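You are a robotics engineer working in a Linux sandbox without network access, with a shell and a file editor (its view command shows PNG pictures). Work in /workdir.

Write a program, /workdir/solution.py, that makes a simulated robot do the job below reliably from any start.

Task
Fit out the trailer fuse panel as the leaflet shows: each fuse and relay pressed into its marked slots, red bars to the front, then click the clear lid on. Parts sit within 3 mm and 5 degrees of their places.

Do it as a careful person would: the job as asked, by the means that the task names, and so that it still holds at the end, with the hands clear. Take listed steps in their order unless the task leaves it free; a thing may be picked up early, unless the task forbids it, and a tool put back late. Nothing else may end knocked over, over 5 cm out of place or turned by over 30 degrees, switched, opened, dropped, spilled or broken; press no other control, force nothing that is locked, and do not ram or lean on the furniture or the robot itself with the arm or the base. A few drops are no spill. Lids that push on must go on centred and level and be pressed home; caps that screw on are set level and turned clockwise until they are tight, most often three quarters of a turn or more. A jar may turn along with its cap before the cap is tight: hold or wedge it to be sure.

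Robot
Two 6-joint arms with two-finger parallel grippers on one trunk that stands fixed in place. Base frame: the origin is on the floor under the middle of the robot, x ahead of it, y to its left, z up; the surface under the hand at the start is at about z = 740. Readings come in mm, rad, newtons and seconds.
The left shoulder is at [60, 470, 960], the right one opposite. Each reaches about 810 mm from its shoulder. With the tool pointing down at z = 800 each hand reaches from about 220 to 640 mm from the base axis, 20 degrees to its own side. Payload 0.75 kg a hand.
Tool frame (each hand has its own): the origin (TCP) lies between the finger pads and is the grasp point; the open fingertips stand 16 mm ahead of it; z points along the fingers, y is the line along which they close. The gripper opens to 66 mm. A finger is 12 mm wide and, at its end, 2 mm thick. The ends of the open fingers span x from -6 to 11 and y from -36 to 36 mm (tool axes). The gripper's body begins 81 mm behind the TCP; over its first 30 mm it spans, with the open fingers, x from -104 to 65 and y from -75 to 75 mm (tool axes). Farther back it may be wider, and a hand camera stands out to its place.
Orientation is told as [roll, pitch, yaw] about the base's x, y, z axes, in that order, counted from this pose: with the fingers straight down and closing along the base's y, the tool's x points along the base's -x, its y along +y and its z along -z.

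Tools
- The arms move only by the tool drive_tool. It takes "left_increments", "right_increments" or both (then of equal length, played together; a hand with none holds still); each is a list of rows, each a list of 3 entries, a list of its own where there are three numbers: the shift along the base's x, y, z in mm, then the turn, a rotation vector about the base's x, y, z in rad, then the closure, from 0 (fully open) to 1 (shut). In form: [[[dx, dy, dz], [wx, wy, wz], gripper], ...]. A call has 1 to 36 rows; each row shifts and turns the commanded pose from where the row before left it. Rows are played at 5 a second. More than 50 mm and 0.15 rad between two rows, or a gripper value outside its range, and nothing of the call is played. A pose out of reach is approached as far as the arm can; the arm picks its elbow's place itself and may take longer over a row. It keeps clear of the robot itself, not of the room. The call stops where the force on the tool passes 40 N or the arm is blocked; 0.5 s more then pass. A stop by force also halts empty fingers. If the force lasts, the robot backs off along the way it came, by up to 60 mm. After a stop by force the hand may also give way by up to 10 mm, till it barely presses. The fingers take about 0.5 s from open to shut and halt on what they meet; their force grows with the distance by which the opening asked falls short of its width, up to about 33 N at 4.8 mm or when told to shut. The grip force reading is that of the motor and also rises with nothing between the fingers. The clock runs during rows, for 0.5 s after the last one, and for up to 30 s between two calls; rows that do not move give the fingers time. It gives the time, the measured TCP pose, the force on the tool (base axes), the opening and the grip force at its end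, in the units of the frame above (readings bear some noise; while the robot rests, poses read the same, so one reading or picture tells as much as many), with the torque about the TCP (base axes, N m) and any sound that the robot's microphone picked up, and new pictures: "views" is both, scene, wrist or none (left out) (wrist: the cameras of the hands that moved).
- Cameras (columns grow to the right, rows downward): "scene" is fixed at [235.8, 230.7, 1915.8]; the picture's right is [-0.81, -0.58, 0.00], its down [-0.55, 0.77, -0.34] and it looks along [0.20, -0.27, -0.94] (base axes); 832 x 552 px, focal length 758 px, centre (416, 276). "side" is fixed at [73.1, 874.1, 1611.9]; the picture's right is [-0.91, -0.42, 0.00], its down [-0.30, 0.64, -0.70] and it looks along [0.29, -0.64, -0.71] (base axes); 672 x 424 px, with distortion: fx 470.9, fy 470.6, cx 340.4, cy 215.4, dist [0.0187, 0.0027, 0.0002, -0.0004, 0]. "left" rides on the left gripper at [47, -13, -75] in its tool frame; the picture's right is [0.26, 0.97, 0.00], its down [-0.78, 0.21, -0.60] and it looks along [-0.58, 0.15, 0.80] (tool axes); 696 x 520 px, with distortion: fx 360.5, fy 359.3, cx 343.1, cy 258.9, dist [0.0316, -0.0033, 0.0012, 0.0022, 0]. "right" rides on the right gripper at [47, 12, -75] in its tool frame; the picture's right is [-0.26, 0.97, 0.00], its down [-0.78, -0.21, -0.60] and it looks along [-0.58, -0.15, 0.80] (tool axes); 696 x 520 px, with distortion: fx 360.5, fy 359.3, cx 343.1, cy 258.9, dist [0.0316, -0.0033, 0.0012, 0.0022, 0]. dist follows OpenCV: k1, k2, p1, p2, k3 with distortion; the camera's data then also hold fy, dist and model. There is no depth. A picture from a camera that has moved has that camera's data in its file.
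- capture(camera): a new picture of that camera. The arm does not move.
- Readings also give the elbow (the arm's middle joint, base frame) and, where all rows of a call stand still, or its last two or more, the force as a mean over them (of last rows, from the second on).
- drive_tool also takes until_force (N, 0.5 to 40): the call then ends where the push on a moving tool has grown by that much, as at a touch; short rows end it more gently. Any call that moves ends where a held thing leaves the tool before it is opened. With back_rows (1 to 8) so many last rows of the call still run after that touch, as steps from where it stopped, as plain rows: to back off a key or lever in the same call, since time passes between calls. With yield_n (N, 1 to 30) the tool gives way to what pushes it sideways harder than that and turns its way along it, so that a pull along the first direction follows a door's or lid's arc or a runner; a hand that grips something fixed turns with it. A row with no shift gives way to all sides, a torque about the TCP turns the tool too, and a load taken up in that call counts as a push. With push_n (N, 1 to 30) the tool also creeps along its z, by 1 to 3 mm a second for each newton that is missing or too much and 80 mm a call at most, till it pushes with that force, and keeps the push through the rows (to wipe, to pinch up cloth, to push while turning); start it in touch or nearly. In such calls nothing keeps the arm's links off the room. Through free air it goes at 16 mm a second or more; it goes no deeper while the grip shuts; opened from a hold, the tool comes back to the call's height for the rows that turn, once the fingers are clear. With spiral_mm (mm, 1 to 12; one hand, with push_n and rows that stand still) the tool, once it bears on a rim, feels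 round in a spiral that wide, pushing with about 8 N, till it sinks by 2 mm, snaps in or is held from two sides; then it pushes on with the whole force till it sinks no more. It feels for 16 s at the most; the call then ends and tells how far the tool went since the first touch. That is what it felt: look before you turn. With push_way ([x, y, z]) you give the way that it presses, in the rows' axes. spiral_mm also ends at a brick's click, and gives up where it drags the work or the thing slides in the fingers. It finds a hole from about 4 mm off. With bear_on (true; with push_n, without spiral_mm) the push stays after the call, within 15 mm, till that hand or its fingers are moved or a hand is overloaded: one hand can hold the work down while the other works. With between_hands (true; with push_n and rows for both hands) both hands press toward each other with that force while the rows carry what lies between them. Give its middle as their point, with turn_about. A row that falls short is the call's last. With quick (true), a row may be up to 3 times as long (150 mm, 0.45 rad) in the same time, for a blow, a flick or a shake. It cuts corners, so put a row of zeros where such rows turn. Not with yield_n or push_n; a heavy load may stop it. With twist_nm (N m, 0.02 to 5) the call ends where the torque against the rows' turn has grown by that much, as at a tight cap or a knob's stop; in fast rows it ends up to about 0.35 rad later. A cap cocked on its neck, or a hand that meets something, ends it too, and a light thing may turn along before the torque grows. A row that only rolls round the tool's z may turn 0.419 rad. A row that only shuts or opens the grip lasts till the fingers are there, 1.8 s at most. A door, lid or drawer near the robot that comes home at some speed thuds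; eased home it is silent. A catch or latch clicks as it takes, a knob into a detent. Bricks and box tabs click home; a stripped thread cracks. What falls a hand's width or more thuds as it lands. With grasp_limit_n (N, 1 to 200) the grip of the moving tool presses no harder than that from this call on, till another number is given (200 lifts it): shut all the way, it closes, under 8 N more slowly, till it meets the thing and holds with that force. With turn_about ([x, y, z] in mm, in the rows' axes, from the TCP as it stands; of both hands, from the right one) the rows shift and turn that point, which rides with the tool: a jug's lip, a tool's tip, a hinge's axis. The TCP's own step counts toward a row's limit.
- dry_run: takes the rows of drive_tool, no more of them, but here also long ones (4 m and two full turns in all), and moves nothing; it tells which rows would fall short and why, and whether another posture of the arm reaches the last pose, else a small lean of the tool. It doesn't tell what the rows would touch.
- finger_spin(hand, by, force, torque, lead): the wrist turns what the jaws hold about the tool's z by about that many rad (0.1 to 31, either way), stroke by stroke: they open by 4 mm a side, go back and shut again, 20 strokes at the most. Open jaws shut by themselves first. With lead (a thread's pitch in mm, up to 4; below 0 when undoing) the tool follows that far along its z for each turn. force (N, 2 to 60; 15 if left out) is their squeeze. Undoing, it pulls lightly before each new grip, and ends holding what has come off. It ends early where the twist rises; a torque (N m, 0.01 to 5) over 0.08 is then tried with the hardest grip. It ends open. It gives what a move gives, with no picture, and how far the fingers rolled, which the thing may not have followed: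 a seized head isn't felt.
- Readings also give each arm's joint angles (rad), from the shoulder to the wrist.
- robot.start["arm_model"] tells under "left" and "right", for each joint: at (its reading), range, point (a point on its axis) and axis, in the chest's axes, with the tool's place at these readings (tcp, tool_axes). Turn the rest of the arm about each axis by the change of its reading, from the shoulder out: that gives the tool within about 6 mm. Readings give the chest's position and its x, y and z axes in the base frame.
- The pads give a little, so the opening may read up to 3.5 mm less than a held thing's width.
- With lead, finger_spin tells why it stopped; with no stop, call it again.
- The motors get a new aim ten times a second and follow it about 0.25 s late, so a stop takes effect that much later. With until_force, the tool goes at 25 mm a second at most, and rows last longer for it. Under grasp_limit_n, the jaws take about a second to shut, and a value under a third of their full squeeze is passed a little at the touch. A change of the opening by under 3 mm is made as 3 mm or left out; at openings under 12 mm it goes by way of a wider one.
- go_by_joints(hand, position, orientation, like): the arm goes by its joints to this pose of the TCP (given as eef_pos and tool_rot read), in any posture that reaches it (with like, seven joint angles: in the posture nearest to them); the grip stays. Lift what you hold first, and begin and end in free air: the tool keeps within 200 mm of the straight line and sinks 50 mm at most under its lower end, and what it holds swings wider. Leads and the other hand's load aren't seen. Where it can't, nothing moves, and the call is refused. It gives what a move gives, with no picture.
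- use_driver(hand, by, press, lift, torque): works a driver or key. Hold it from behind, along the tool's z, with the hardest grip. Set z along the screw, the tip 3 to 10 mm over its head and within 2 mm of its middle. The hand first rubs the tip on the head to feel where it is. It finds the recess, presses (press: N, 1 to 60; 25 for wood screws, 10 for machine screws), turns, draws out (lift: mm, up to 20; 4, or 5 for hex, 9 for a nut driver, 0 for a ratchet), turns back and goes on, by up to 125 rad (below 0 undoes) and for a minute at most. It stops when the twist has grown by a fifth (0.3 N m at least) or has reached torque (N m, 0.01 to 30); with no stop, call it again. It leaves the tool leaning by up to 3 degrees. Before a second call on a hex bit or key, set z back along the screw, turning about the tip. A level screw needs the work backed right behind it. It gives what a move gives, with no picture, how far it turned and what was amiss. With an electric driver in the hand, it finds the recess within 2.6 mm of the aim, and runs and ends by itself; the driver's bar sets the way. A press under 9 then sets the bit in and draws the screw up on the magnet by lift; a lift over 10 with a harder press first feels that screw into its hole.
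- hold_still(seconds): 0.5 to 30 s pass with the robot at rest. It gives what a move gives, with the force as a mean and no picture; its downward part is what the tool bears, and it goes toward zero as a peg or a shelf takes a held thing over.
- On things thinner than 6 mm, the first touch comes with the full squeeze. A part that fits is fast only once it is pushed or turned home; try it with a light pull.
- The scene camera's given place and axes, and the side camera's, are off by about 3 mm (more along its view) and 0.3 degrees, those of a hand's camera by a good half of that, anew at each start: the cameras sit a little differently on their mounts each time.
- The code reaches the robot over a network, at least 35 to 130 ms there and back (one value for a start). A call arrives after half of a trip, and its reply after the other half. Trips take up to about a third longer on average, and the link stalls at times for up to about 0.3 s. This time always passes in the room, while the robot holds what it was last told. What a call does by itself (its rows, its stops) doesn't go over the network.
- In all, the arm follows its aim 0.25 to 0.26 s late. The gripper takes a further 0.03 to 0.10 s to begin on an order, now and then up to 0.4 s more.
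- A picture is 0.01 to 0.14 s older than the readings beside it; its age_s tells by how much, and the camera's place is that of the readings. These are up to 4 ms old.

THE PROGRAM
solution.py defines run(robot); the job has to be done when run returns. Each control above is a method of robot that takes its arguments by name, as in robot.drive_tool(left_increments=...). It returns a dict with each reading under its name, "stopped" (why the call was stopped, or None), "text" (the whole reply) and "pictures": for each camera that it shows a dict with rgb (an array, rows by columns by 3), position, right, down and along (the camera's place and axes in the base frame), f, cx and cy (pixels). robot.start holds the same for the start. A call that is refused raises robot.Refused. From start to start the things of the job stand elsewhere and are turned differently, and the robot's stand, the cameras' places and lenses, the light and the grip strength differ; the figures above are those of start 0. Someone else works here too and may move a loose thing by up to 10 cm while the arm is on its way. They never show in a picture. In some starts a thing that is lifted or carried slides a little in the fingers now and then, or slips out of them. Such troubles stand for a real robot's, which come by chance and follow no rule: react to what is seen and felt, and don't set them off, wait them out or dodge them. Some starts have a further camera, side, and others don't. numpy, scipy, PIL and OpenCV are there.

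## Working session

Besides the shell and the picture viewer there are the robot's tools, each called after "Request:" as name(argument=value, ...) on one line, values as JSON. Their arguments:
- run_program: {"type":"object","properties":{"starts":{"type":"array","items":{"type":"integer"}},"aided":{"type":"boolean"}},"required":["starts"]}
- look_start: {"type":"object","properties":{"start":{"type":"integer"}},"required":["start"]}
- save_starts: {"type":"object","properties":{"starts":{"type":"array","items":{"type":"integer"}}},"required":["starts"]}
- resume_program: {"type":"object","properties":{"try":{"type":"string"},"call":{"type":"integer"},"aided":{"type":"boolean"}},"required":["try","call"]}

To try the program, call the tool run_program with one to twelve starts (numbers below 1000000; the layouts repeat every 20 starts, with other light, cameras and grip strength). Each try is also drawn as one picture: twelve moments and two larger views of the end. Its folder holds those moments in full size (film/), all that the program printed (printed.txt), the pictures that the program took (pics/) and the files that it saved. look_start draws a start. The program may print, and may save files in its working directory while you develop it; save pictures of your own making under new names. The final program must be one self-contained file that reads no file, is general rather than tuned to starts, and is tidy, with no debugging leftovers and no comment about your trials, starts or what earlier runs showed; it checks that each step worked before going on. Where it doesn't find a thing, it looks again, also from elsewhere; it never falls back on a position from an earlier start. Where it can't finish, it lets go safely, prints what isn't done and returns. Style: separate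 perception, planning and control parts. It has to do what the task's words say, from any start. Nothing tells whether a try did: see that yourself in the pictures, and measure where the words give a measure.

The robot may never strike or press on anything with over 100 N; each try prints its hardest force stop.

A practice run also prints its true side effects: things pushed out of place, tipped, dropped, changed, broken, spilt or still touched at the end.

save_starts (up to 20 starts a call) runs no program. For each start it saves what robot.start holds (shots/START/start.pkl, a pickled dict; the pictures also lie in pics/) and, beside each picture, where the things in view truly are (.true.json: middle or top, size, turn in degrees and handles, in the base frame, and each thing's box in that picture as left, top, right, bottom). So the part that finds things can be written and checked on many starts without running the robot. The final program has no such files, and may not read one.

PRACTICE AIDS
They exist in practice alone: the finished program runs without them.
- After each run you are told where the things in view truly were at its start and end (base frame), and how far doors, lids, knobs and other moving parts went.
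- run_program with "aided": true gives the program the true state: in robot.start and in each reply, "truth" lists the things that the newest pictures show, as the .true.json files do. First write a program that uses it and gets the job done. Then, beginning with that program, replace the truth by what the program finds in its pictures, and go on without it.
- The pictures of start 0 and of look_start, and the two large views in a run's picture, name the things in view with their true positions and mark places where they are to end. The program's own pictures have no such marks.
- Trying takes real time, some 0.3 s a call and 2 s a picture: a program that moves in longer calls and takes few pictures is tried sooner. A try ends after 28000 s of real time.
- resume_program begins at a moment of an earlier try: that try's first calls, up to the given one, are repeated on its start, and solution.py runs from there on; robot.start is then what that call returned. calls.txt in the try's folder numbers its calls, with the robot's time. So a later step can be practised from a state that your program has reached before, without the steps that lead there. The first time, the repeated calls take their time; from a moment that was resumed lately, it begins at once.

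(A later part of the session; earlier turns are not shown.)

```bash
cd /workdir; cat src/c_vision.py src/f_scene.py
```

```text
# ======================================================================================================================
# Perception: matching shapes to pictures
# ======================================================================================================================
class View:
    """A picture, its camera's pose, and the pixels that the hand does not cover."""

    def __init__(self, picture, pose=None):
        self.rgb = np.asarray(picture["rgb"]).astype(np.float32)
        self.focal = np.array([picture["f"], picture.get("fy", picture["f"])], float)
        self.centre = np.array([picture["cx"], picture["cy"]], float)
        self.lens = np.array(picture.get("dist", np.zeros(5)), float)
        if pose is None:
            axes = np.array([picture["right"], picture["down"], picture["along"]], float).T
            pose = frame(Rotation.from_matrix(axes).as_matrix(), picture["position"])
        self.pose = pose
        self.size = np.array(self.rgb.shape[1::-1])
        self.free = np.ones(self.rgb.shape[:2], np.uint8)
        self.riders = []
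        smooth = cv2.GaussianBlur(self.rgb, (0, 0), 0.6)
        self.slopes = [cv2.Scharr(smooth, cv2.CV_32F, 1 - k, k, scale=1 / 32) for k in (0, 1)]
        self.grain = 2 + 4 * np.median(np.abs(self.slopes[0][::4, ::4]))

    def project(self, points):
        local = place(invert(self.pose), points)
        x, y = (local[..., k] / np.maximum(local[..., 2], 1.0) for k in (0, 1))
        k1, k2, p1, p2 = self.lens[:4]
        r2 = np.minimum(x * x + y * y, 4.0)
        gain = 1 + r2 * (k1 + r2 * k2)
        return np.stack([x * gain + 2 * p1 * x * y + p2 * (r2 + 2 * x * x),
                         y * gain + 2 * p2 * x * y + p1 * (r2 + 2 * y * y)], axis=-1) * self.focal + self.centre

    def on_level(self, pixel, height):
        """Where a pixel's ray meets a level plane."""
        matrix = np.array([[self.focal[0], 0, self.centre[0]], [0, self.focal[1], self.centre[1]], [0, 0, 1]])
        ray = self.pose[:3, :3] @ np.r_[cv2.undistortPoints(np.array([[pixel]], float), matrix, self.lens)[0, 0], 1]
        return self.pose[:3, 3] + ray * (height - self.pose[2, 3]) / min(ray[2], -0.05)

    def scale_at(self, point):
        """Pixels per mm."""
        return self.focal[0] / max(place(invert(self.pose), point)[2], 30.0)

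    def cover(self, solid, pose):
        """Takes note of a body that rides with the camera and hides what is behind it."""
        self.riders.append((solid, invert(self.pose) @ pose))
        outline = cv2.convexHull(self.project(place(pose, solid.corners)).clip(-9000, 9000).astype(np.int32))
        cv2.fillConvexPoly(self.free, outline, 0)

    def shows(self, points, others=()):
        """Whether points are in the picture and hidden neither by the hand nor by the other (shape, pose) pairs."""
        pixels = self.project(points)
        shown = ((pixels > 3) & (pixels < self.size - 4)).all(axis=-1) & (place(invert(self.pose), points)[:, 2] > 20)
        bodies = [(solid, self.pose @ offset) for solid, offset in self.riders]
        for solid, pose in bodies + [(solid, pose) for shape, pose in others for solid in shape.solids]:
            back = invert(pose)
            shown[shown] = ~solid.hides(place(back, points[shown]), place(back, self.pose[:3, 3]))
        return shown


def sample(image, pixels):
    grid = pixels.reshape(len(pixels), -1, 2).astype(np.float32)
    return cv2.remap(image, grid, None, cv2.INTER_LINEAR, borderMode=cv2.BORDER_REPLICATE).reshape(*pixels.shape[:-1], -1)


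def sketch(view, things, origin, size, zoom):
    """Paints (shape, pose) pairs, the first undermost, as the camera would see them. Gives RGB and coverage."""
    canvas = np.zeros((2 * size[1], 2 * size[0], 4), np.uint8)

    def paint(points, colour):
        pixels = ((view.project(points) - origin + 0.5) * 2 * zoom - 0.5).clip(-9000, 9000)
        cv2.fillConvexPoly(canvas, cv2.convexHull((pixels * 16).astype(np.int32)), (*map(float, colour), 255), shift=4)

    for shape, pose in things:
        eye = place(invert(pose), view.pose[:3, 3])
        for solid in shape.solids:
            for plane, member in zip(solid.planes, solid.on_plane):
                if plane[:3] @ eye + plane[3] > 0:
                    paint(place(pose, solid.corners[member]), solid.colour * (0.72 + 0.28 * max(pose[2, :3] @ plane[:3], 0)))
            for loop, colour in solid.marks:
                if eye[2] > loop[0, 2]:
                    paint(place(pose, loop), colour)
    small = cv2.resize(canvas.astype(np.float32), tuple(size), interpolation=cv2.INTER_AREA)
    return small[..., :3], (small[..., 3] > 254).astype(np.float32)


def colour_features(rgb):
    red, green, blue = np.moveaxis(np.sqrt(rgb + 8) * 16, -1, 0)
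    return np.dstack([red - green, (red + green) / 2 - blue, (red + green + blue) / 8]).astype(np.float32)


def correlate(image, free, template, mask):
    """Normalised correlation over the pixels that both masks allow, lessened where these are few."""
    def slide(a, b):
        return cv2.matchTemplate(a, b, cv2.TM_CCORR)

    image = (image - image.mean(axis=(0, 1))) * free[..., None]
    template = (template - template[mask > 0].mean(axis=0)) * mask[..., None]
    count = np.maximum(slide(free, mask), 1)
    image_sum = np.dstack([slide(np.ascontiguousarray(image[..., k]), mask) for k in range(3)])
    template_sum = np.dstack([slide(free, np.ascontiguousarray(template[..., k])) for k in range(3)])
    product = slide(image, template) - (image_sum * template_sum).sum(axis=2) / count
    image_spread = slide((image ** 2).sum(axis=2), mask) - (image_sum ** 2).sum(axis=2) / count
    template_spread = slide(free, (template ** 2).sum(axis=2)) - (template_sum ** 2).sum(axis=2) / count
    floor = 20 * mask.sum()
    score = product / np.sqrt(np.maximum(image_spread, floor) * np.maximum(template_spread, floor))
    return score * np.minimum(count / (0.3 * mask.sum()), 1)


def search(view, things, poses, radius, detail):
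    """Slides each pose over its level, up to radius, and gives the best (score, pose).

    things are (shape, offset from the pose); detail is the number of pixels per mm to match with.
    """
    start = poses[0][:3, 3]
    scale = view.scale_at(start)
    zoom = 1 / max(1, round(scale / detail))
    corners = np.vstack([place(offset, solid.corners) for shape, offset in things for solid in shape.solids])
    reach = int(np.ceil(radius * scale * zoom)) + 1
    cell = round(1 / zoom)
    crop = view.size // cell
    image, free = (cv2.resize(a[:crop[1] * cell, :crop[0] * cell], tuple(crop), interpolation=cv2.INTER_AREA)
                   for a in (view.rgb, view.free.astype(np.float32)))
    pad = ((2 * reach,) * 2,) * 2
    image = np.pad(colour_features(image), (*pad, (0, 0)), mode="edge")
    free = np.pad((free > 0.99).astype(np.float32), pad)
    best = (0.0, poses[0])
    for pose in poses:
        pixels = view.project(place(pose, corners)) * zoom
        low = np.floor(pixels.min(axis=0)).clip(-reach, crop + reach).astype(int)
        high = np.ceil(pixels.max(axis=0)).clip(-reach, crop + reach).astype(int)
        if (high - low).min() < 5:
            continue
        template, mask = sketch(view, [(shape, pose @ offset) for shape, offset in things], low * cell, high - low, zoom)
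        if mask.sum() < 20:
            continue
        window = np.s_[low[1] + reach:high[1] + 3 * reach, low[0] + reach:high[0] + 3 * reach]
        scores = correlate(image[window], free[window], colour_features(template), mask)
        _, score, _, peak = cv2.minMaxLoc(scores)
        if score > best[0]:
            pivot = view.on_level((low + high) / 2 * cell, pose[2, 3])
            moved = view.on_level(((low + high) / 2 + peak - reach) * cell, pose[2, 3])
            best = (score, shift(*(moved - pivot)) @ pose)
    return best


@dataclass
class Match:
    pose: np.ndarray
    information: np.ndarray  # what the picture alone tells of the pose, as an inverse covariance
    share: float  # of the edge points in view that lie on an edge of the picture
    count: int


def edge_evidence(view, shape, pose, reach, others):
    """Per edge point in view: how it moves across its edge with the pose, and offsets and strengths of edges near it."""
    points = place(pose, shape.points)
    seen = shape.visible(place(invert(pose), view.pose[:3, 3]))
    seen[seen] = view.shows(points[seen], others)
    if seen.sum() < 6:
        return None
    local, contrast = shape.points[seen], shape.contrast[seen]
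    pixels = view.project(points[seen])
    along = unit(view.project(place(pose, local + 0.3 * shape.along[seen])) - pixels)
    across = along[:, ::-1] * (1, -1)
    steps = np.array([0.05] * 3 + [0.001] * 3)
    motion = np.stack([((view.project(place(pose @ from_vector(step), local)) - pixels) * across).sum(axis=1)
                       for step in np.diag(steps)], axis=1) / steps

    offsets = np.arange(-reach - 0.5, reach + 0.51, 0.5)
    grid = (pixels[:, None, None] + offsets[None, :, None, None] * across[:, None, None]
            + np.array([-1.5, 0, 1.5])[None, None, :, None] * along[:, None, None])
    slope_x, slope_y = (sample(slope, grid).mean(axis=2) for slope in view.slopes)
    step = slope_x * across[:, None, :1] + slope_y * across[:, None, 1:]
    magnitude = np.linalg.norm(step, axis=2) + 1e-6
    straightness = magnitude ** 2 / ((slope_x ** 2 + slope_y ** 2).sum(axis=2) + 1e-6)
    expected = np.einsum("nsc,nc->ns", step, contrast).clip(0)
    strength = np.where(contrast.any(axis=1)[:, None], expected, magnitude)
    before, middle, after = strength[:, :-2], strength[:, 1:-1], strength[:, 2:]
    purity = (straightness * (strength / magnitude) ** 2)[:, 1:-1]
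    weight = ((middle >= before) & (middle > after)) * purity * middle ** 2 / (middle ** 2 + view.grain ** 2)
    position = offsets[1:-1] + 0.25 * (before - after) / np.minimum(before - 2 * middle + after, -1e-6)
    strongest = np.argsort(-weight, axis=1)[:, :2 + int(reach // 3)]
    weight = np.take_along_axis(weight, strongest, axis=1)
    return motion, np.take_along_axis(position, strongest, axis=1).clip(-99, 99), weight, pixels


def align(view, shape, guess, spread, reach=8, others=(), start=None):
    """Fits a pose to the picture's edges; spread is the guess's covariance, in the shape's own axes."""
    prior = np.linalg.inv(spread if np.ndim(spread) == 2 else np.diag(np.square(spread)))
    pose = guess if start is None else start
    random = np.random.default_rng(0)
    for reach, starts in ((reach, 80), (min(reach, 4), 30), (2, 1)):
        evidence = edge_evidence(view, shape, pose, reach, others)
        if evidence is None:
            return Match(guess, np.zeros((6, 6)), 0.0, 0)
        motion, position, weight, _ = evidence
        departure = to_vector(invert(guess) @ pose)
        scatter = np.linalg.inv(prior + motion.T @ motion / len(motion) / (0.35 * reach) ** 2)
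        steps = random.standard_normal((starts, 6)) @ np.linalg.cholesky(scatter).T
        steps[0] = 0
        trust = 4 / np.sqrt(len(motion))
        for width in np.geomspace(max(0.3 * reach, 0.7), 0.6, 10):
            gaps = position - (steps @ motion.T)[..., None]
            fits = weight * np.exp(-0.5 * (gaps / width) ** 2)
            gap = np.take_along_axis(gaps, fits.argmax(axis=2)[..., None], axis=2)[..., 0]
            fit = fits.max(axis=2)
            pull = fit * trust / width ** 2
            information = (pull[:, None, :] * motion.T) @ motion + prior
            gradient = (pull * gap) @ motion - (departure + steps) @ prior
            steps = steps + np.linalg.solve(information, gradient[..., None])[..., 0]
        total = departure + steps
        best = np.argmax(fit.sum(axis=1) * trust - 0.5 * ((total @ prior) * total).sum(axis=1))
        pose = pose @ from_vector(steps[best])
    good = (np.abs(gap[best]) < 0.9) & (fit[best] > 0.12)
    return Match(pose, information[best] - prior, float(good.mean()), int(good.sum()))


# ======================================================================================================================
# Perception: what stands where
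# ======================================================================================================================
class Trouble(Exception):
    """A step did not work."""


def yawed(pose, degrees):
    return [pose @ turn(Z, angle * DEG) for angle in degrees]


def hunt(view, things, poses, radius, count=1):
    """Searches widely, then closely. Gives the best few (score, pose) that lie apart, the best first."""
    reach = np.arange(-(radius // 170), radius // 170 + 1) * 170
    rough = [search(view, things, [shift(dx, dy) @ pose for pose in poses], min(radius, 125), 0.22)
             for dx in reach for dy in reach if np.hypot(dx, dy) < radius + 60]
    found = []
    for _, pose in sorted(rough, key=lambda entry: -entry[0])[:2 + 3 * count]:
        for radius, turns in ((20, range(-9, 10, 3)), (5, (-2, -1, 0, 1, 2))):
            score, pose = search(view, things, yawed(pose, turns), radius, 0.5)
        found.append((score, pose))
    apart = []
    for score, pose in sorted(found, key=lambda entry: -entry[0]):
        if all(length((pose - other)[:2, 3]) > 55 for _, other in apart):
            apart.append((score, pose))
    return apart[:count]


def on_table(thing_shape, width, depth):
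    return [(ground(width + 36, depth + 36, TABLE), np.eye(4)), (thing_shape, np.eye(4))]


def find_panel(view):
    facing_robot = shift(450, 0, TABLE_HEIGHT + PANEL_HEIGHT) @ turn(Z, -90 * DEG)
    things = [(ground(230, 160, TABLE), shift(0, 8, -PANEL_HEIGHT)), (PANEL, np.eye(4))]
    score, pose = hunt(view, things, yawed(facing_robot, range(-45, 46, 15)), 340)[0]
    if score < 0.5:
        raise Trouble("the panel is not in view")
    return pose


def find_leaflet(view, panel):
    """Its pose; if it isn't seen, it is taken to stand close behind the panel."""
    behind = panel @ shift(0, 130, -PANEL_HEIGHT)
    score, pose = hunt(view, [(ground(450, 40, TABLE), np.eye(4)), (SHEET, SHEET_POSE)], yawed(behind, range(-24, 25, 8)), 200)[0]
    return pose if score > 0.4 else behind


def find_lid(view, lid, panel):
    score, pose = hunt(view, on_table(lid.shape, 168, 96), yawed(panel @ shift(z=-PANEL_HEIGHT), range(-90, 90, 15)), 340)[0]
    return pose if score > 0.5 else None


def colour_at(view, pose, points):
    return np.log(np.median(sample(view.rgb, view.project(place(pose, points))[None])[0], axis=0) + 10)


def sort_out(view, block, parts):
    """Tells which of the parts stands in which pocket of a block. Gives how badly that fits, and their poses in its frame."""
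    kind, top = parts[0].kind, parts[0].hull[0].corners.max(axis=0)
    wood = colour_at(view, block, [(x, y, BLOCK_HEIGHT) for x in (-23, 23) for y in range(-80, 81, 10)])
    face = np.array([(x, y, 1) for x in np.linspace(-0.8, 0.8, 9) for y in (-0.4, 0, 0.4)]) * top
    costs, poses = np.zeros((len(parts), len(parts))), {}
    for (i, part), (j, y) in itertools.product(enumerate(parts), enumerate(kind.pockets)):
        pocket = block @ shift(0, y, BLOCK_HEIGHT)
        turns = range(0, 360, 90) if kind is RELAY else (0,)
        score, pose = search(view, [(ground(50, 42, WOOD), np.eye(4)), (part.shape, np.eye(4))], yawed(pocket, turns), 3, 1)
        error = colour_at(view, pose, face) - wood - np.log((part.shape.solids[-1].colour + 10) / (np.array(WOOD) + 10))
        costs[i, j] = length(error - 0.5 * error.mean()) + 1 - score
        poses[i, j] = shift(0, y, BLOCK_HEIGHT) @ frame((invert(block) @ pose)[:3, :3])
    chosen = list(zip(*linear_sum_assignment(costs)))
    return np.mean([costs[pair] for pair in chosen]), [poses[pair] for pair in chosen]


def find_blocks(view, panel, groups):
    """Per group of parts: its block's pose, and the parts' poses in that frame."""
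    blocks = hunt(view, on_table(BLOCK, 60, 190), yawed(panel @ shift(z=-PANEL_HEIGHT), range(-90, 90, 12)), 400, 4)
    sortings = [[sort_out(view, pose, parts) for _, pose in blocks] for parts in groups]
    costs = np.array([[cost - score for (cost, _), (score, _) in zip(row, blocks)] for row in sortings])
    chosen = list(zip(*linear_sum_assignment(costs)))
    if DEBUG: print([round(s, 2) for s, _ in blocks], [[round(float(c), 2) for c, _ in row] for row in sortings])
    if len(chosen) < len(groups) or max(costs[pair] for pair in chosen) > 0.6:
        raise Trouble("the blocks with the parts are not in view")
    return [(blocks[j][1], sortings[i][j][1]) for i, j in chosen]


DEBUG = True
```

```bash
cd /workdir; cat src/d_kinematics.py src/e_calibration.py src/g_arm.py
```

```text
# ======================================================================================================================
# Planning: kinematics
# ======================================================================================================================
ELBOW_OFFSET, UPPER_ARM, FOREARM, HAND_LENGTH = 59.55, 300.0, 300.0, 199.75
SIDES = ("left", "right")
SHOULDERS = {"left": np.array([60.0, 470.0, 960.0]), "right": np.array([60.0, -470.0, 960.0])}
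POINTING_DOWN = frame(np.diag([-1.0, 1.0, -1.0]))


def about_z(angle):
    c, s = np.cos(angle), np.sin(angle)
    return np.array([[c, -s, 0], [s, c, 0], [0, 0, 1.0]])


def about_y(angle):
    c, s = np.cos(angle), np.sin(angle)
    return np.array([[c, 0, s], [0, 1, 0], [-s, 0, c]])


def forward(shoulder, joints):
    """Tool pose and Jacobian for the joints waist, shoulder, elbow, roll, pitch and spin."""
    turret = about_z(joints[0])
    upper = turret @ about_y(joints[1])
    fore = upper @ about_y(joints[2])
    rolled = fore @ about_z(joints[3])
    tool = rolled @ about_y(joints[4]) @ about_z(joints[5])
    elbow = shoulder + upper @ (ELBOW_OFFSET, 0, UPPER_ARM)
    wrist = elbow + FOREARM * fore[:, 2]
    tip = wrist + HAND_LENGTH * tool[:, 2]
    axes = np.array([Z, turret[:, 1], turret[:, 1], fore[:, 2], rolled[:, 1], tool[:, 2]])
    pivots = np.array([shoulder, shoulder, elbow, wrist, wrist, wrist])
    return frame(tool, tip), np.c_[np.cross(axes, tip - pivots), axes].T


def inverse(shoulder, pose):
    """Joints for a tool pose; a pose out of reach gives the stretched arm."""
    wrist = pose[:3, 3] - HAND_LENGTH * pose[:3, 2] - shoulder
    upper, kink = np.hypot(ELBOW_OFFSET, UPPER_ARM), np.arctan2(ELBOW_OFFSET, UPPER_ARM)
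    bend = np.arccos(np.clip((wrist @ wrist - upper ** 2 - FOREARM ** 2) / (2 * upper * FOREARM), -1, 1))
    waist = np.arctan2(wrist[1], wrist[0])
    lift = (np.arctan2(np.hypot(*wrist[:2]), wrist[2]) - kink
            - np.arctan2(FOREARM * np.sin(bend), upper + FOREARM * np.cos(bend)))
    hand = (about_z(waist) @ about_y(lift + bend + kink)).T @ pose[:3, :3]
    return np.array([waist, lift, bend + kink, np.arctan2(hand[1, 2], hand[0, 2]),
                     np.arccos(np.clip(hand[2, 2], -1, 1)), np.arctan2(hand[2, 1], -hand[2, 0])])


def hand_pose(position, yaw, lean=0.0):
    """The tool pointing down, turned by yaw, and leaning back toward its camera by lean."""
    return shift(*position) @ turn(Z, yaw) @ turn(Y, -lean) @ POINTING_DOWN


def read_pose(reply, side):
    rotation = Rotation.from_euler("xyz", reply[side + "_tool_rot"]).as_matrix()
    return frame(rotation, reply[side + "_eef_pos"]) @ POINTING_DOWN


def read_joints(reply, side):
    """The joint readings, refined by the finer reading of the tool's position."""
    joints = np.array(reply[side + "_joint angles"])[[0, 1, 3, 4, 5, 6]] * ([-1, 1, 1, -1, 1, -1] if side == "left" else 1)
    pose, jacobian = forward(SHOULDERS[side], joints)
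    weighted = jacobian.T / np.square([0.12] * 3 + [0.002] * 3)
    error = difference(read_pose(reply, side), pose)
    return joints + np.linalg.solve(weighted @ jacobian + np.eye(6) / 0.0006 ** 2, weighted @ error)


FINGER = Solid([(x, y, z) for xs, y, z in (((-2.7, 9.3), 0, 16), ((-2.7, 9.3), 2.5, 16), ((-21, 29), 0, -62), ((-18, 26), 27, -45),
                                           ((-21, 29), 27, -62)) for x in xs])


def finger_poses(opening):
    """Where the two fingers are in the tool's frame; one is the other's mirror image."""
    return [frame(np.diag([1, sign, 1]), (0, sign * opening / 2, 0)) for sign in (1, -1)]


# ======================================================================================================================
# Perception: where the hands and the panel truly are
# ======================================================================================================================
class Calibration:
    """A Kalman filter for the panel's place and, per hand, the errors of its joint readings and of its camera's mount."""

    PANEL_ERRORS = [5, 5, 1.5, 0.03]
    HAND_ERRORS = [0.015, 0.007, 0.007, 0.05, 0.02, 0.035] + [1.2, 1.2, 2.0, 0.004, 0.004, 0.004]
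    UNEXPLAINED = np.diag(np.square([0.2, 0.2, 0.2, 0.0015, 0.0015, 0.0015]))
    BLOCKS = {"left": slice(4, 16), "right": slice(16, 28)}

    def __init__(self, start, panel):
        self.first_panel = panel
        self.given_mounts = {side: invert(read_pose(start, side)) @ View(start["pictures"][side]).pose for side in SIDES}
        self.state = np.zeros(28)
        self.covariance = np.diag(np.square(self.PANEL_ERRORS + 2 * self.HAND_ERRORS))

    @property
    def panel(self):
        return shift(*self.state[:3]) @ self.first_panel @ turn(Z, self.state[3])

    def mount(self, side):
        return self.given_mounts[side] @ from_vector(self.state[self.BLOCKS[side]][6:])

    def tool(self, side, joints):
        return forward(SHOULDERS[side], joints + self.state[self.BLOCKS[side]][:6])[0]

    def joints_for(self, side, pose):
        """The joint readings at which the tool truly has this pose."""
        return inverse(SHOULDERS[side], pose) - self.state[self.BLOCKS[side]][:6]

    def panel_from_camera(self, side, joints):
        """The panel's pose in a camera's frame, and how that changes with the state."""
        state, poses = self.state, []
        for step in np.vstack([np.zeros(28), 1e-5 * np.eye(28)]):
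            self.state = state + step
            poses.append(invert(self.tool(side, joints) @ self.mount(side)) @ self.panel)
        self.state = state
        return poses[0], np.array([to_vector(invert(poses[0]) @ pose) for pose in poses[1:]]).T / 1e-5

    def observe(self, side, joints, view, others=()):
        """Matches the panel in a hand's view, and learns from it if the match is good."""
        panel = self.panel
        _, slope = self.panel_from_camera(side, joints)
        spread = slope @ self.covariance @ slope.T + self.UNEXPLAINED
        doubt = np.sqrt(np.diag(spread)[:2].sum())
        start = panel
        if doubt > 2.5:
            yaws = np.arange(-6, 7, 3) * DEG
            _, start = search(view, [(PANEL, np.eye(4))], [panel @ turn(Z, yaw) for yaw in yaws], 8 + 2.5 * doubt, 0.7)
        reach = int(np.clip(4 + 3 * doubt * view.scale_at(panel[:3, 3]), 5, 14))
        match = align(view, PANEL, panel, spread, reach, others, start)
        if match.count < 25 or match.share < 0.6:
            return None
        seen, before = invert(view.pose) @ match.pose, self.state
        for _ in range(3):
            expected, slope = self.panel_from_camera(side, joints)
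            spread = slope @ self.covariance @ slope.T + self.UNEXPLAINED
            gain = self.covariance @ slope.T @ np.linalg.inv(spread)
            self.state = before + gain @ (to_vector(invert(expected) @ seen) + slope @ (self.state - before))
        remaining = np.linalg.inv(np.linalg.inv(spread) + match.information)
        self.covariance = self.covariance - gain @ (spread - remaining) @ gain.T
        view.pose = self.panel @ invert(seen)
        return match


# ======================================================================================================================
# Control: one arm
# ======================================================================================================================
class Arm:
    """Keeps track of the commanded pose (the aim), which the soft joints follow only roughly."""

    STIFFNESS = np.array([250, 258, 250, 80, 83, 30]) * 1000.0  # of the joints, in N mm per rad

    def __init__(self, robot, side, calibration):
        self.robot, self.side, self.calibration = robot, side, calibration
        self.shoulder = SHOULDERS[side]
        self.read(robot.start)
        self.aim = read_pose(robot.start, side)
        self.closure = 0.0

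    def read(self, reply):
        self.reply = reply
        self.joints = read_joints(reply, self.side)
        self.opening = reply[self.side + "_width"]
        self.force = np.array(reply.get(self.side + "_mean force", reply[self.side + "_ft_force"]), float)

    @property
    def pose(self):
        return self.calibration.tool(self.side, self.joints)

    def play(self, aims, views="none", **options):
        """Drives through aims, one a row. Gives False if the robot stopped on the way."""
        for first in range(0, len(aims), 36):
            rows = []
            for aim in aims[first:first + 36]:
                step = difference(aim, self.aim)
                rows.append([step[:3].tolist(), step[3:].tolist(), self.closure])
                self.aim = aim
            self.read(self.robot.drive_tool(**{self.side + "_increments": rows}, views=views, **options))
            if self.reply["stopped"]:
                self.aim = read_pose(self.reply, self.side)
                return False
        return True

    def nudge(self, step, pace=25.0, rest=0, **options):
        """Moves the aim straight by a shift and turn, at pace mm a row."""
        step = np.r_[step, np.zeros(6 - len(step))]
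        count = int(np.ceil(max(length(step[:3]) / pace, length(step[3:]) / 0.12, 1)))
        return self.play([advance(self.aim, step * min(k / count, 1)) for k in range(1, count + rest + 1)], **options)

    def aim_for(self, pose):
        return forward(self.shoulder, self.calibration.joints_for(self.side, pose))[0]

    def go(self, pose, **options):
        return self.nudge(difference(self.aim_for(pose), self.aim), **options)

    def swing(self, pose):
        """Goes to a distant pose by turning all joints evenly."""
        first, last = inverse(self.shoulder, self.aim), self.calibration.joints_for(self.side, pose)
        path = [forward(self.shoulder, joints)[0] for joints in np.linspace(first, last, 9)]
        steps = np.array([difference(b, a) for a, b in zip(path, path[1:])])
        count = int(np.ceil(8 * max(np.linalg.norm(steps[:, :3], axis=1).max() / 35, np.linalg.norm(steps[:, 3:], axis=1).max() / 0.13)))
        return self.play([forward(self.shoulder, joints)[0] for joints in np.linspace(first, last, count + 2)[1:]])

    def stroke(self, aim, height=40.0, **options):
        """Rises and comes down on an aim, always alike, so that the joints' friction leaves the tool off it always alike."""
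        sway = np.r_[10 * self.axes()[1], 0, 0, 0]
        top = raised(aim, height)
        climb = max(top[2, 3] - self.aim[2, 3], 0)
        ups = [raised(self.aim, climb * share) for share in np.linspace(0, 1, int(climb // 25) + 2)[1:]]
        over = difference(advance(top, sway), ups[-1])
        count = int(max(length(over[:3]) / 25, length(over[3:]) / 0.1)) + 1
        across = [advance(ups[-1], over * k / count) for k in range(1, count + 1)]
        return self.play(ups + across + [top] + [raised(aim, height * share) for share in (0.6, 0.3, 0.1, 0, 0)], **options)

    def pressing(self, aim, force, point):
        """The aim at which a tool that bears on something at a point pushes straight down harder by force."""
        joints = inverse(self.shoulder, aim)
        wrench = -force * np.r_[Z, np.cross(point - self.pose[:3, 3], Z)]
        return forward(self.shoulder, joints + wrench @ forward(self.shoulder, self.joints)[1] / self.STIFFNESS)[0]

    def grip(self, opening, **options):
        self.closure = float(np.clip(1 - opening / 66, 0, 1))
        return self.play([self.aim] * 4, **options)

    def look(self):
        self.play([self.aim], views="wrist")
        view = View(self.reply["pictures"][self.side], self.pose @ self.calibration.mount(self.side))
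        for finger in finger_poses(self.opening + 1):
            view.cover(FINGER, self.pose @ finger)
        return view

    def axes(self):
        """Outward, around and up, as seen from the shoulder."""
        outward = np.array([np.cos(self.joints[0]), np.sin(self.joints[0]), 0])
        return np.array([outward, np.cross(Z, outward), Z])
```

```bash
cd /workdir; cat dev/exp022.py dev/x.py dev/dbg.py dev/sc.py dev/t38.py dev/build.py dev/m.py
```

```text
import sys
sys.path.insert(0,'/workdir/dev')
from x import *
def run(robot):
    try: main(Rec(robot))
    finally: dump()
PAD=Shape([Solid(box_corners(48,44,-1,0),WOOD)],9)
def grasp(yaw,lean,z): return hand_pose((0,0,z),yaw*DEG,lean*DEG)@shift(-3,0,-8)
def pick(a,C,sh,P,G,opening,tag):
    a.closure=1-opening/66; a.swing(raised(P@G,90)); aim=a.aim_for(raised(P@G,40)); a.stroke(aim); print('first',difference(raised(P@G,40),a.pose)*D6)
    aim=advance(aim,difference(raised(P@G,40),a.pose)); a.stroke(aim); e=difference(raised(P@G,40),a.pose); print('second',e*D6); aim=advance(aim,e*.6)
    v=a.look(); P0=P; P=P.copy(); P[2,3]=C.panel[2,3]-10
    sc,st=search(v,[(PAD,np.eye(4)),(sh,np.eye(4))],[P],10,1.5)
    m=align(v,sh,P,[4,4,.5,.006,.006,.05],6,start=st); print('part',sc,m.share,m.count,to_vector(invert(P)@m.pose)*D6); snap(v,[(sh,m.pose)],tag+'part')
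    P=shift(*m.pose[:3,3])@turn(Z,yaw_of(m.pose)); aim=advance(aim,difference(P@G,raised(P0@G,40)))
    for i in range(4):
        a.stroke(aim); e=difference(P@G,a.pose); print('grasp',e*D6,a.force)
        if length(e[:3])<1.8: break
        aim=advance(aim,e*[.8,.8,.8,0,0,0])
    v=a.look(); m=align(v,sh,P,[1,1,.5,.006,.006,.02],6); print('part',m.share,m.count,to_vector(invert(P)@m.pose)*D6); snap(v,[(sh,m.pose)],tag+'part0'); P=m.pose
    a.grip(0); H=invert(a.pose)@P; print('closed',a.opening,to_vector(G@H)*D6,a.force,a.reply[a.side+'_gripper_force'])
    a.nudge([0,0,60],10); H[1,3]=0
    return inhand(a,sh,H,[1,.5,1,.02,.02,.02],tag+'h1')[1]
def inhand(a,sh,H,sd,name):
    v=a.look(); m=align(v,sh,a.pose@H,in_tool(H,sd),8); H2=invert(a.pose)@m.pose; print('inhand',round(m.share,2),m.count,to_vector(invert(H)@H2)*D6,'y',round(H2[1,3],2)); snap(v,[(sh,m.pose)],name)
    return v,H2
def insert(a,C,sh,H,seat,blade,tag,n=25):
    slot=lambda:C.panel@seat
    tip=shift(z=-blade)
    def look(name):
        nonlocal H
        v,H=inhand(a,sh,H,[.5,.2,.5,.004,.01,.004],name); p0=C.panel; m=C.observe(a.side,a.joints,v,[(sh,a.pose@H)]); print('panel',m and (round(m.share,2),m.count,to_vector(invert(p0)@m.pose)*D6))
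    a.swing(raised(slot()@invert(H),70)); aim=a.aim_for(raised(slot()@invert(H),blade+14))
    for i in range(2):
        a.stroke(aim); look(f'{tag}hover{i}'); e=difference(raised(slot(),14-6*i),a.pose@H@tip); print('hover',e*D6); aim=advance(aim@H@tip,e*(1 if i==0 else .7))@invert(H@tip)
    aim=raised(aim,-8-3.5); base=a.force.copy()
    for i in range(n):
        a.stroke(aim); e=difference(slot(),a.pose@H@tip); r=to_vector(invert(slot())@a.pose@H@tip)*D6; print('peck',i,r,a.force-base)
        if r[2]<-.9: break
        if i%4==3: look(f'{tag}peck{i}')
        aim=advance(aim,np.r_[.5*e[:2],-r[2]-2.5 if r[2]>.6 else 0,0,0,0])
    look(tag+'in')
    aim=a.aim; z0=a.pose[2,3]; rem=(a.pose@H)[2,3]-slot()[2,3]
    for F in (2,6,10,14,18,22,26,30):
        new=a.pressing(raised(aim,a.pose[2,3]-z0-3),F,(a.pose@H)[:3,3]); a.nudge(difference(new,a.aim),3,rest=2); r=to_vector(invert(slot())@a.pose@H)*D6; print('push',F,r,a.force-base,a.reply[a.side+'_torque'])
        if 'snap' in a.reply['text'] or a.reply['stopped']: break
    a.nudge(difference(raised(aim,a.pose[2,3]-z0),a.aim),6,rest=2); print('eased',to_vector(invert(slot())@a.pose@H)*D6,a.force-base)
    look(tag+'home'); print(to_vector(invert(slot())@a.pose@H)*D6); print([(x['centre'],x['yaw'],x['tilt']) for x in a.reply['truth'] if x['centre'][2]>772])
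    return H
def main(robot):
    C,A=setup(robot,(450,-30)); a=A['right']; survey(a,C)
    sh=relay_shape(RELAYS['STOP'][1]); P=shift(503,-225,760)@turn(Z,-103*DEG)
    H=pick(a,C,sh,P,grasp(90,20,15),46,'r')
    H=insert(a,C,sh,H,shift(0,RELAY_ROW,0),11,'r')
    a.grip(44); a.nudge([0,0,70],10); park(a)
    a=A['left']; survey(a,C)
    sh=fuse_shape(FUSES['20'][1]); P=shift(466,222,760)@turn(Z,-61*DEG)
    H=pick(a,C,sh,P,grasp(0,20,13),28,'f'); a.nudge([0,0,30])
    H=insert(a,C,sh,H,shift(-57,FUSE_ROW,0),12.7,'f')
    a.grip(22); a.nudge([0,0,70],10)
    sh=fuse_shape(FUSES['30'][1]); P=shift(385,178,760)@turn(Z,-61*DEG)
    H=pick(a,C,sh,P,grasp(90,20,13),46,'e'); a.nudge([0,0,30])
    H=insert(a,C,sh,H,shift(19,FUSE_ROW,0),12.7,'e')
    a.grip(44); a.nudge([0,0,70],10); park(a)
import sys, pickle
sys.path.insert(0,'/workdir/dev')
from dbg import *
import core
LOG=[]; PICS=[]
class Rec:
    def __init__(s,robot): s.r=robot; s.start=robot.start; s.Refused=robot.Refused; s.n=0; LOG.append(('start',{},dict(robot.start)))
    def __getattr__(s,name):
        def call(**kw):
            r=getattr(s.r,name)(**kw); s.n+=1; LOG.append((name,kw,dict(r)))
            extra=[l for l in r['text'].split('\n') if any(w in l.lower() for w in ('sound','click','thud','heard','slip','short','stopp'))]
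            if r.get('stopped') or extra: print('   call',s.n,name,r.get('stopped'),extra)
            return r
        return call
def dump(): pickle.dump(LOG,open('log.pkl','wb'))
def snap(v,items,name,s=640,crop='auto',**k): cv2.imwrite(name+'.png',draw(v,items,s,crop,**k))
def setup(robot,c):
    C=Calibration(robot.start,shift(c[0],c[1],770)@turn(Z,-90*DEG)); A={h:Arm(robot,h,C) for h in SIDES}
    for h,sg in (('left',1),('right',-1)): A[h].swing(hand_pose((300,400*sg,1000),-30*sg*DEG))
    return C,A
def park(a): sg=1 if a.side=='left' else -1; a.swing(hand_pose((300,400*sg,1000),-30*sg*DEG))
def survey(a,C):
    sg=-1 if a.side=='left' else 1; p=C.panel[:3,3]
    for yaw,lean,z in ((0,10,110),(45,25,80),(100,15,70),(60,40,70)):
        a.swing(hand_pose(p+(0,0,z)-turn(Z,sg*yaw*DEG)[:3,0]*30,sg*yaw*DEG,lean*DEG)); v=a.look(); p0=C.panel; m=C.observe(a.side,a.joints,v); print('survey',m and (round(m.share,2),to_vector(invert(p0)@m.pose)*D6))
def approach(a,goal,lead=(-5,5,14),tol=.4,n=12,verbose=False):
    B=a.axes(); lead=np.array(lead,float); L=lead@B
    a.go(advance(goal,np.r_[2.5*L,0,0,0])); e=difference(goal,a.pose); a.nudge(e+np.r_[1.5*L,0,0,0]); out=[]
    for i in range(n):
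        e=difference(goal,a.pose); c=B@e[:3]; out.append(c); step=np.where(c*lead<0,c*.55,0)
        if i and (np.abs(step)<np.array([tol,tol,2*tol])*.55).all(): break
        a.nudge(step@B)
    print('approach',i,e*D6,*([' | '.join('%.1f %.1f %.1f'%tuple(c) for c in out)] if verbose else []))
def truth(r,name): return [t for t in r.get('truth',[]) if name in t['name']]
def grasp_frame(yaw,lean,z): return hand_pose((0,0,z),yaw,lean)
def in_tool(pose_in_tool,sd):
    "covariance in the part's axes from sd in tool axes"
    R=np.kron(np.eye(2),pose_in_tool[:3,:3]); return R.T@np.diag(np.square(sd))@R
def goj(a,q):
    T=forward(a.shoulder,q)[0]; rot=Rotation.from_matrix((T@POINTING_DOWN)[:3,:3]).as_euler('xyz')
    a.read(a.robot.go_by_joints(hand=a.side,position=T[:3,3].tolist(),orientation=rot.tolist())); a.aim=T
def goj(a,q):
    T=forward(a.shoulder,q)[0]; rot=Rotation.from_matrix((T@POINTING_DOWN)[:3,:3]).as_euler('xyz')
    like=np.insert(q*([-1,1,1,-1,1,-1] if a.side=='left' else 1),2,0.)
    a.read(a.robot.go_by_joints(hand=a.side,position=T[:3,3].tolist(),orientation=rot.tolist(),like=like.tolist())); a.aim=T
def ok(a,T):
    q=inverse(a.shoulder,T); return q[1]<1.15 and q[2]>.45 and q[4]>.3 and abs(q[5])<2.9 and abs(q[3])<1.6 and length(difference(T,forward(a.shoulder,q)[0]))<.1
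VIEWS=[]
def orbit(a,C,tag,p,yaws,leans,up,learn=False):
    for i,y in enumerate(yaws):
        for l in (leans if i%2==0 else leans[::-1]):
            T=hand_pose(np.add(p,(0,0,up)),y*DEG,l*DEG)
            if not ok(a,T): continue
            if length(difference(T,a.pose)[:3])>60: a.go(raised(a.pose,50)); a.swing(raised(T,50))
            a.swing(T); a.play([a.aim]*2); v=a.look(); m=C.observe(a.side,a.joints,v) if learn else None
            VIEWS.append((tag,a.side,a.joints,a.opening,a.reply['pictures'][a.side]))
import sys; sys.path.insert(0,'/workdir/dev')
import json, pickle, glob, os, time
import cv2, numpy as np
import core
from core import *
from m import mont
np.set_printoptions(suppress=True,linewidth=200,precision=2)
def load(base):
    d=json.load(open(base+'.json')); d['rgb']=cv2.imread(base+'.png')[:,:,::-1].copy(); return d
def draw(v,items,s=2.,crop=None,gam=.7,text='',pad=25):
    im=((v.rgb[:,:,::-1]/255.)**gam*255); im[v.free==0]*=np.array([1,.8,.8]); im=im.astype(np.uint8); pts=[]
    for shape,pose in items:
        e=edge_evidence(v,shape,pose,2,())
        if e is None: continue
        _,pos,w,px=e; good=((np.abs(pos)<.9)&(w>.12)).any(1); pts.append((px,good))
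    if crop=='auto' and pts:
        P=np.vstack([p for p,_ in pts]); c=(P.min(0)+P.max(0))/2; r=max(np.ptp(P,axis=0))/2+pad; o=c-r; s=s/(2*r); size=(int(round(2*r*s)),)*2
    else:
        if crop=='auto': s=s/im.shape[1]
        o=np.zeros(2); size=(int(im.shape[1]*s),int(im.shape[0]*s))
    im=cv2.warpAffine(im,np.array([[s,0,-o[0]*s],[0,s,-o[1]*s]]),size,flags=cv2.INTER_CUBIC)
    for px,good in pts:
        for p,g in zip(px,good): cv2.circle(im,tuple(np.round((p-o)*s*16).astype(int).tolist()),int(16*max(.7,min(1.6,s*.5))),(0,255,0) if g else (255,0,255),-1,cv2.LINE_AA,4)
    cv2.putText(im,text,(4,16),0,.55,(0,0,0),3); cv2.putText(im,text,(4,16),0,.55,(0,255,255),1)
    return im
def show(ims,cols,f='a'): mont(ims,f'/workdir/view/{f}.png',cols)
import kin
FINGER_=np.array([(-6,0,16),(11,0,16),(-6,2,16),(11,2,16),(-26,0,-50),(26,0,-50),(-26,27,-45),(26,27,-45),(-26,0,-66),(26,0,-66),(-26,27,-66),(26,27,-66)],float)
def mount_of(s,h):
    st=pickle.load(open(f'/workdir/shots/{s}/start.pkl','rb')); return invert(frame(*kin.pose(st,h)[::-1]))@View(st['pictures'][h]).pose
def wview(r,h,M,pose=None):
    v=View(r['pictures'][h],pose); tool=v.pose@invert(M)
    for sg in (1,-1): v.cover(place(tool,(FINGER_+[0,r[h+'_width']/2+1,0])*[1,sg,1]))
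    return v
D6=np.array([1,1,1,1/DEG,1/DEG,1/DEG])
from dbg import *
def truths(s):
    T={}
    L=[json.load(open(f))['things'] for f in glob.glob(f'/workdir/shots/{s}/pics/*.true.json')]
    if s<10: L+=[x for x in pickle.load(open(f'/workdir/runs/023_start{s}/scene.pkl','rb'))[1:] if x]
    for l in L:
        for t in l: T[(t['name'],tuple(t['centre']))]=t
    return list(T.values())
def scene(s,parked=True):
    return View(pickle.load(open(f'/workdir/runs/023_start{s}/scene.pkl','rb'))[0] if parked and s<10 else pickle.load(open(f'/workdir/shots/{s}/start.pkl','rb'))['pictures']['scene'])
def tp(t,z=740): return shift(*t['centre'][:2],z)@turn(Z,t['yaw']*DEG)
from sc import *
from multiprocessing import Pool
import io,contextlib
cv2.setNumThreads(1)
def one(arg):
  s,parked=arg; f=io.StringIO()
  with contextlib.redirect_stdout(f):
    v=scene(s,parked); T=truths(s); t0=time.time(); parts=make_parts()
    def err(P,name,off=np.eye(4)):
        L=[t for t in T if name in t['name']]
        if not L or P is None: return '?'
        t=min(L,key=lambda t:length((tp(t)@off-P)[:2,3])); e=to_vector(invert(tp(t)@off)@P); return '(%.0f %.0f %.0f)'%(e[0],e[1],e[5]/DEG)
    try:
        P=find_panel(v); L=find_leaflet(v,P); lid=find_lid(v,parts[-1],P); B=find_blocks(v,P,[parts[:3],parts[3:7]])
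        print(s,'panel %.0f %.0f %.0f'%(*P[:2,3],yaw_of(P)/DEG),'leaf',err(L,'panel leaflet',shift(0,-96.5)),'lid',err(lid,'lid'),'blocks',err(B[0][0],'relay block'),err(B[1][0],'fuse block'),[(int(p[1,3]),round(yaw_of(p)/DEG)) for p in B[0][1]],[int(p[1,3]) for p in B[1][1]],'%.0fs'%(time.time()-t0))
    except Trouble as e: print(s,e)
  return f.getvalue().replace('\n',' ')
if __name__=='__main__':
    with Pool(2) as p:
        for r in p.imap(one,[(s,True) for s in range(20)]): print(r)
import glob,sys
src=''.join(open(f).read() for f in sorted(glob.glob('/workdir/src/*.py'))).rstrip()+'\n'
open('/workdir/dev/core.py','w').write(src)
if len(sys.argv)>1: open('/workdir/solution.py','w').write(src)
import sys, cv2, numpy as np, os
def mont(files,out,cols=2,scale=1.0,crop=None):
    ims=[]
    for f in files:
        im=cv2.imread(f) if isinstance(f,str) else f.copy()
        if crop: im=im[crop[1]:crop[3],crop[0]:crop[2]]
        if scale!=1: im=cv2.resize(im,None,fx=scale,fy=scale,interpolation=cv2.INTER_CUBIC if scale>1 else cv2.INTER_AREA)
        im=im.copy()
        if isinstance(f,str): cv2.putText(im,os.path.basename(f)[:-4],(5,18),0,.6,(255,0,255),2)
        ims.append(im)
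    H=max(i.shape[0] for i in ims); W=max(i.shape[1] for i in ims)
    ims=[cv2.copyMakeBorder(i,0,H-i.shape[0],0,W-i.shape[1],cv2.BORDER_CONSTANT) for i in ims]
    while len(ims)%cols: ims.append(np.zeros_like(ims[0]))
    cv2.imwrite(out,np.vstack([np.hstack(ims[i:i+cols]) for i in range(0,len(ims),cols)]))
if __name__=='__main__':
    d,cols,scale=sys.argv[1],int(sys.argv[2]),float(sys.argv[3])
    crop=[int(v) for v in os.environ['CROP'].split(',')] if 'CROP' in os.environ else None
    mont([f'{d}/{n}.png' for n in sys.argv[4:]],os.environ.get('OUT','/workdir/view/a.png'),cols,scale,crop)
```

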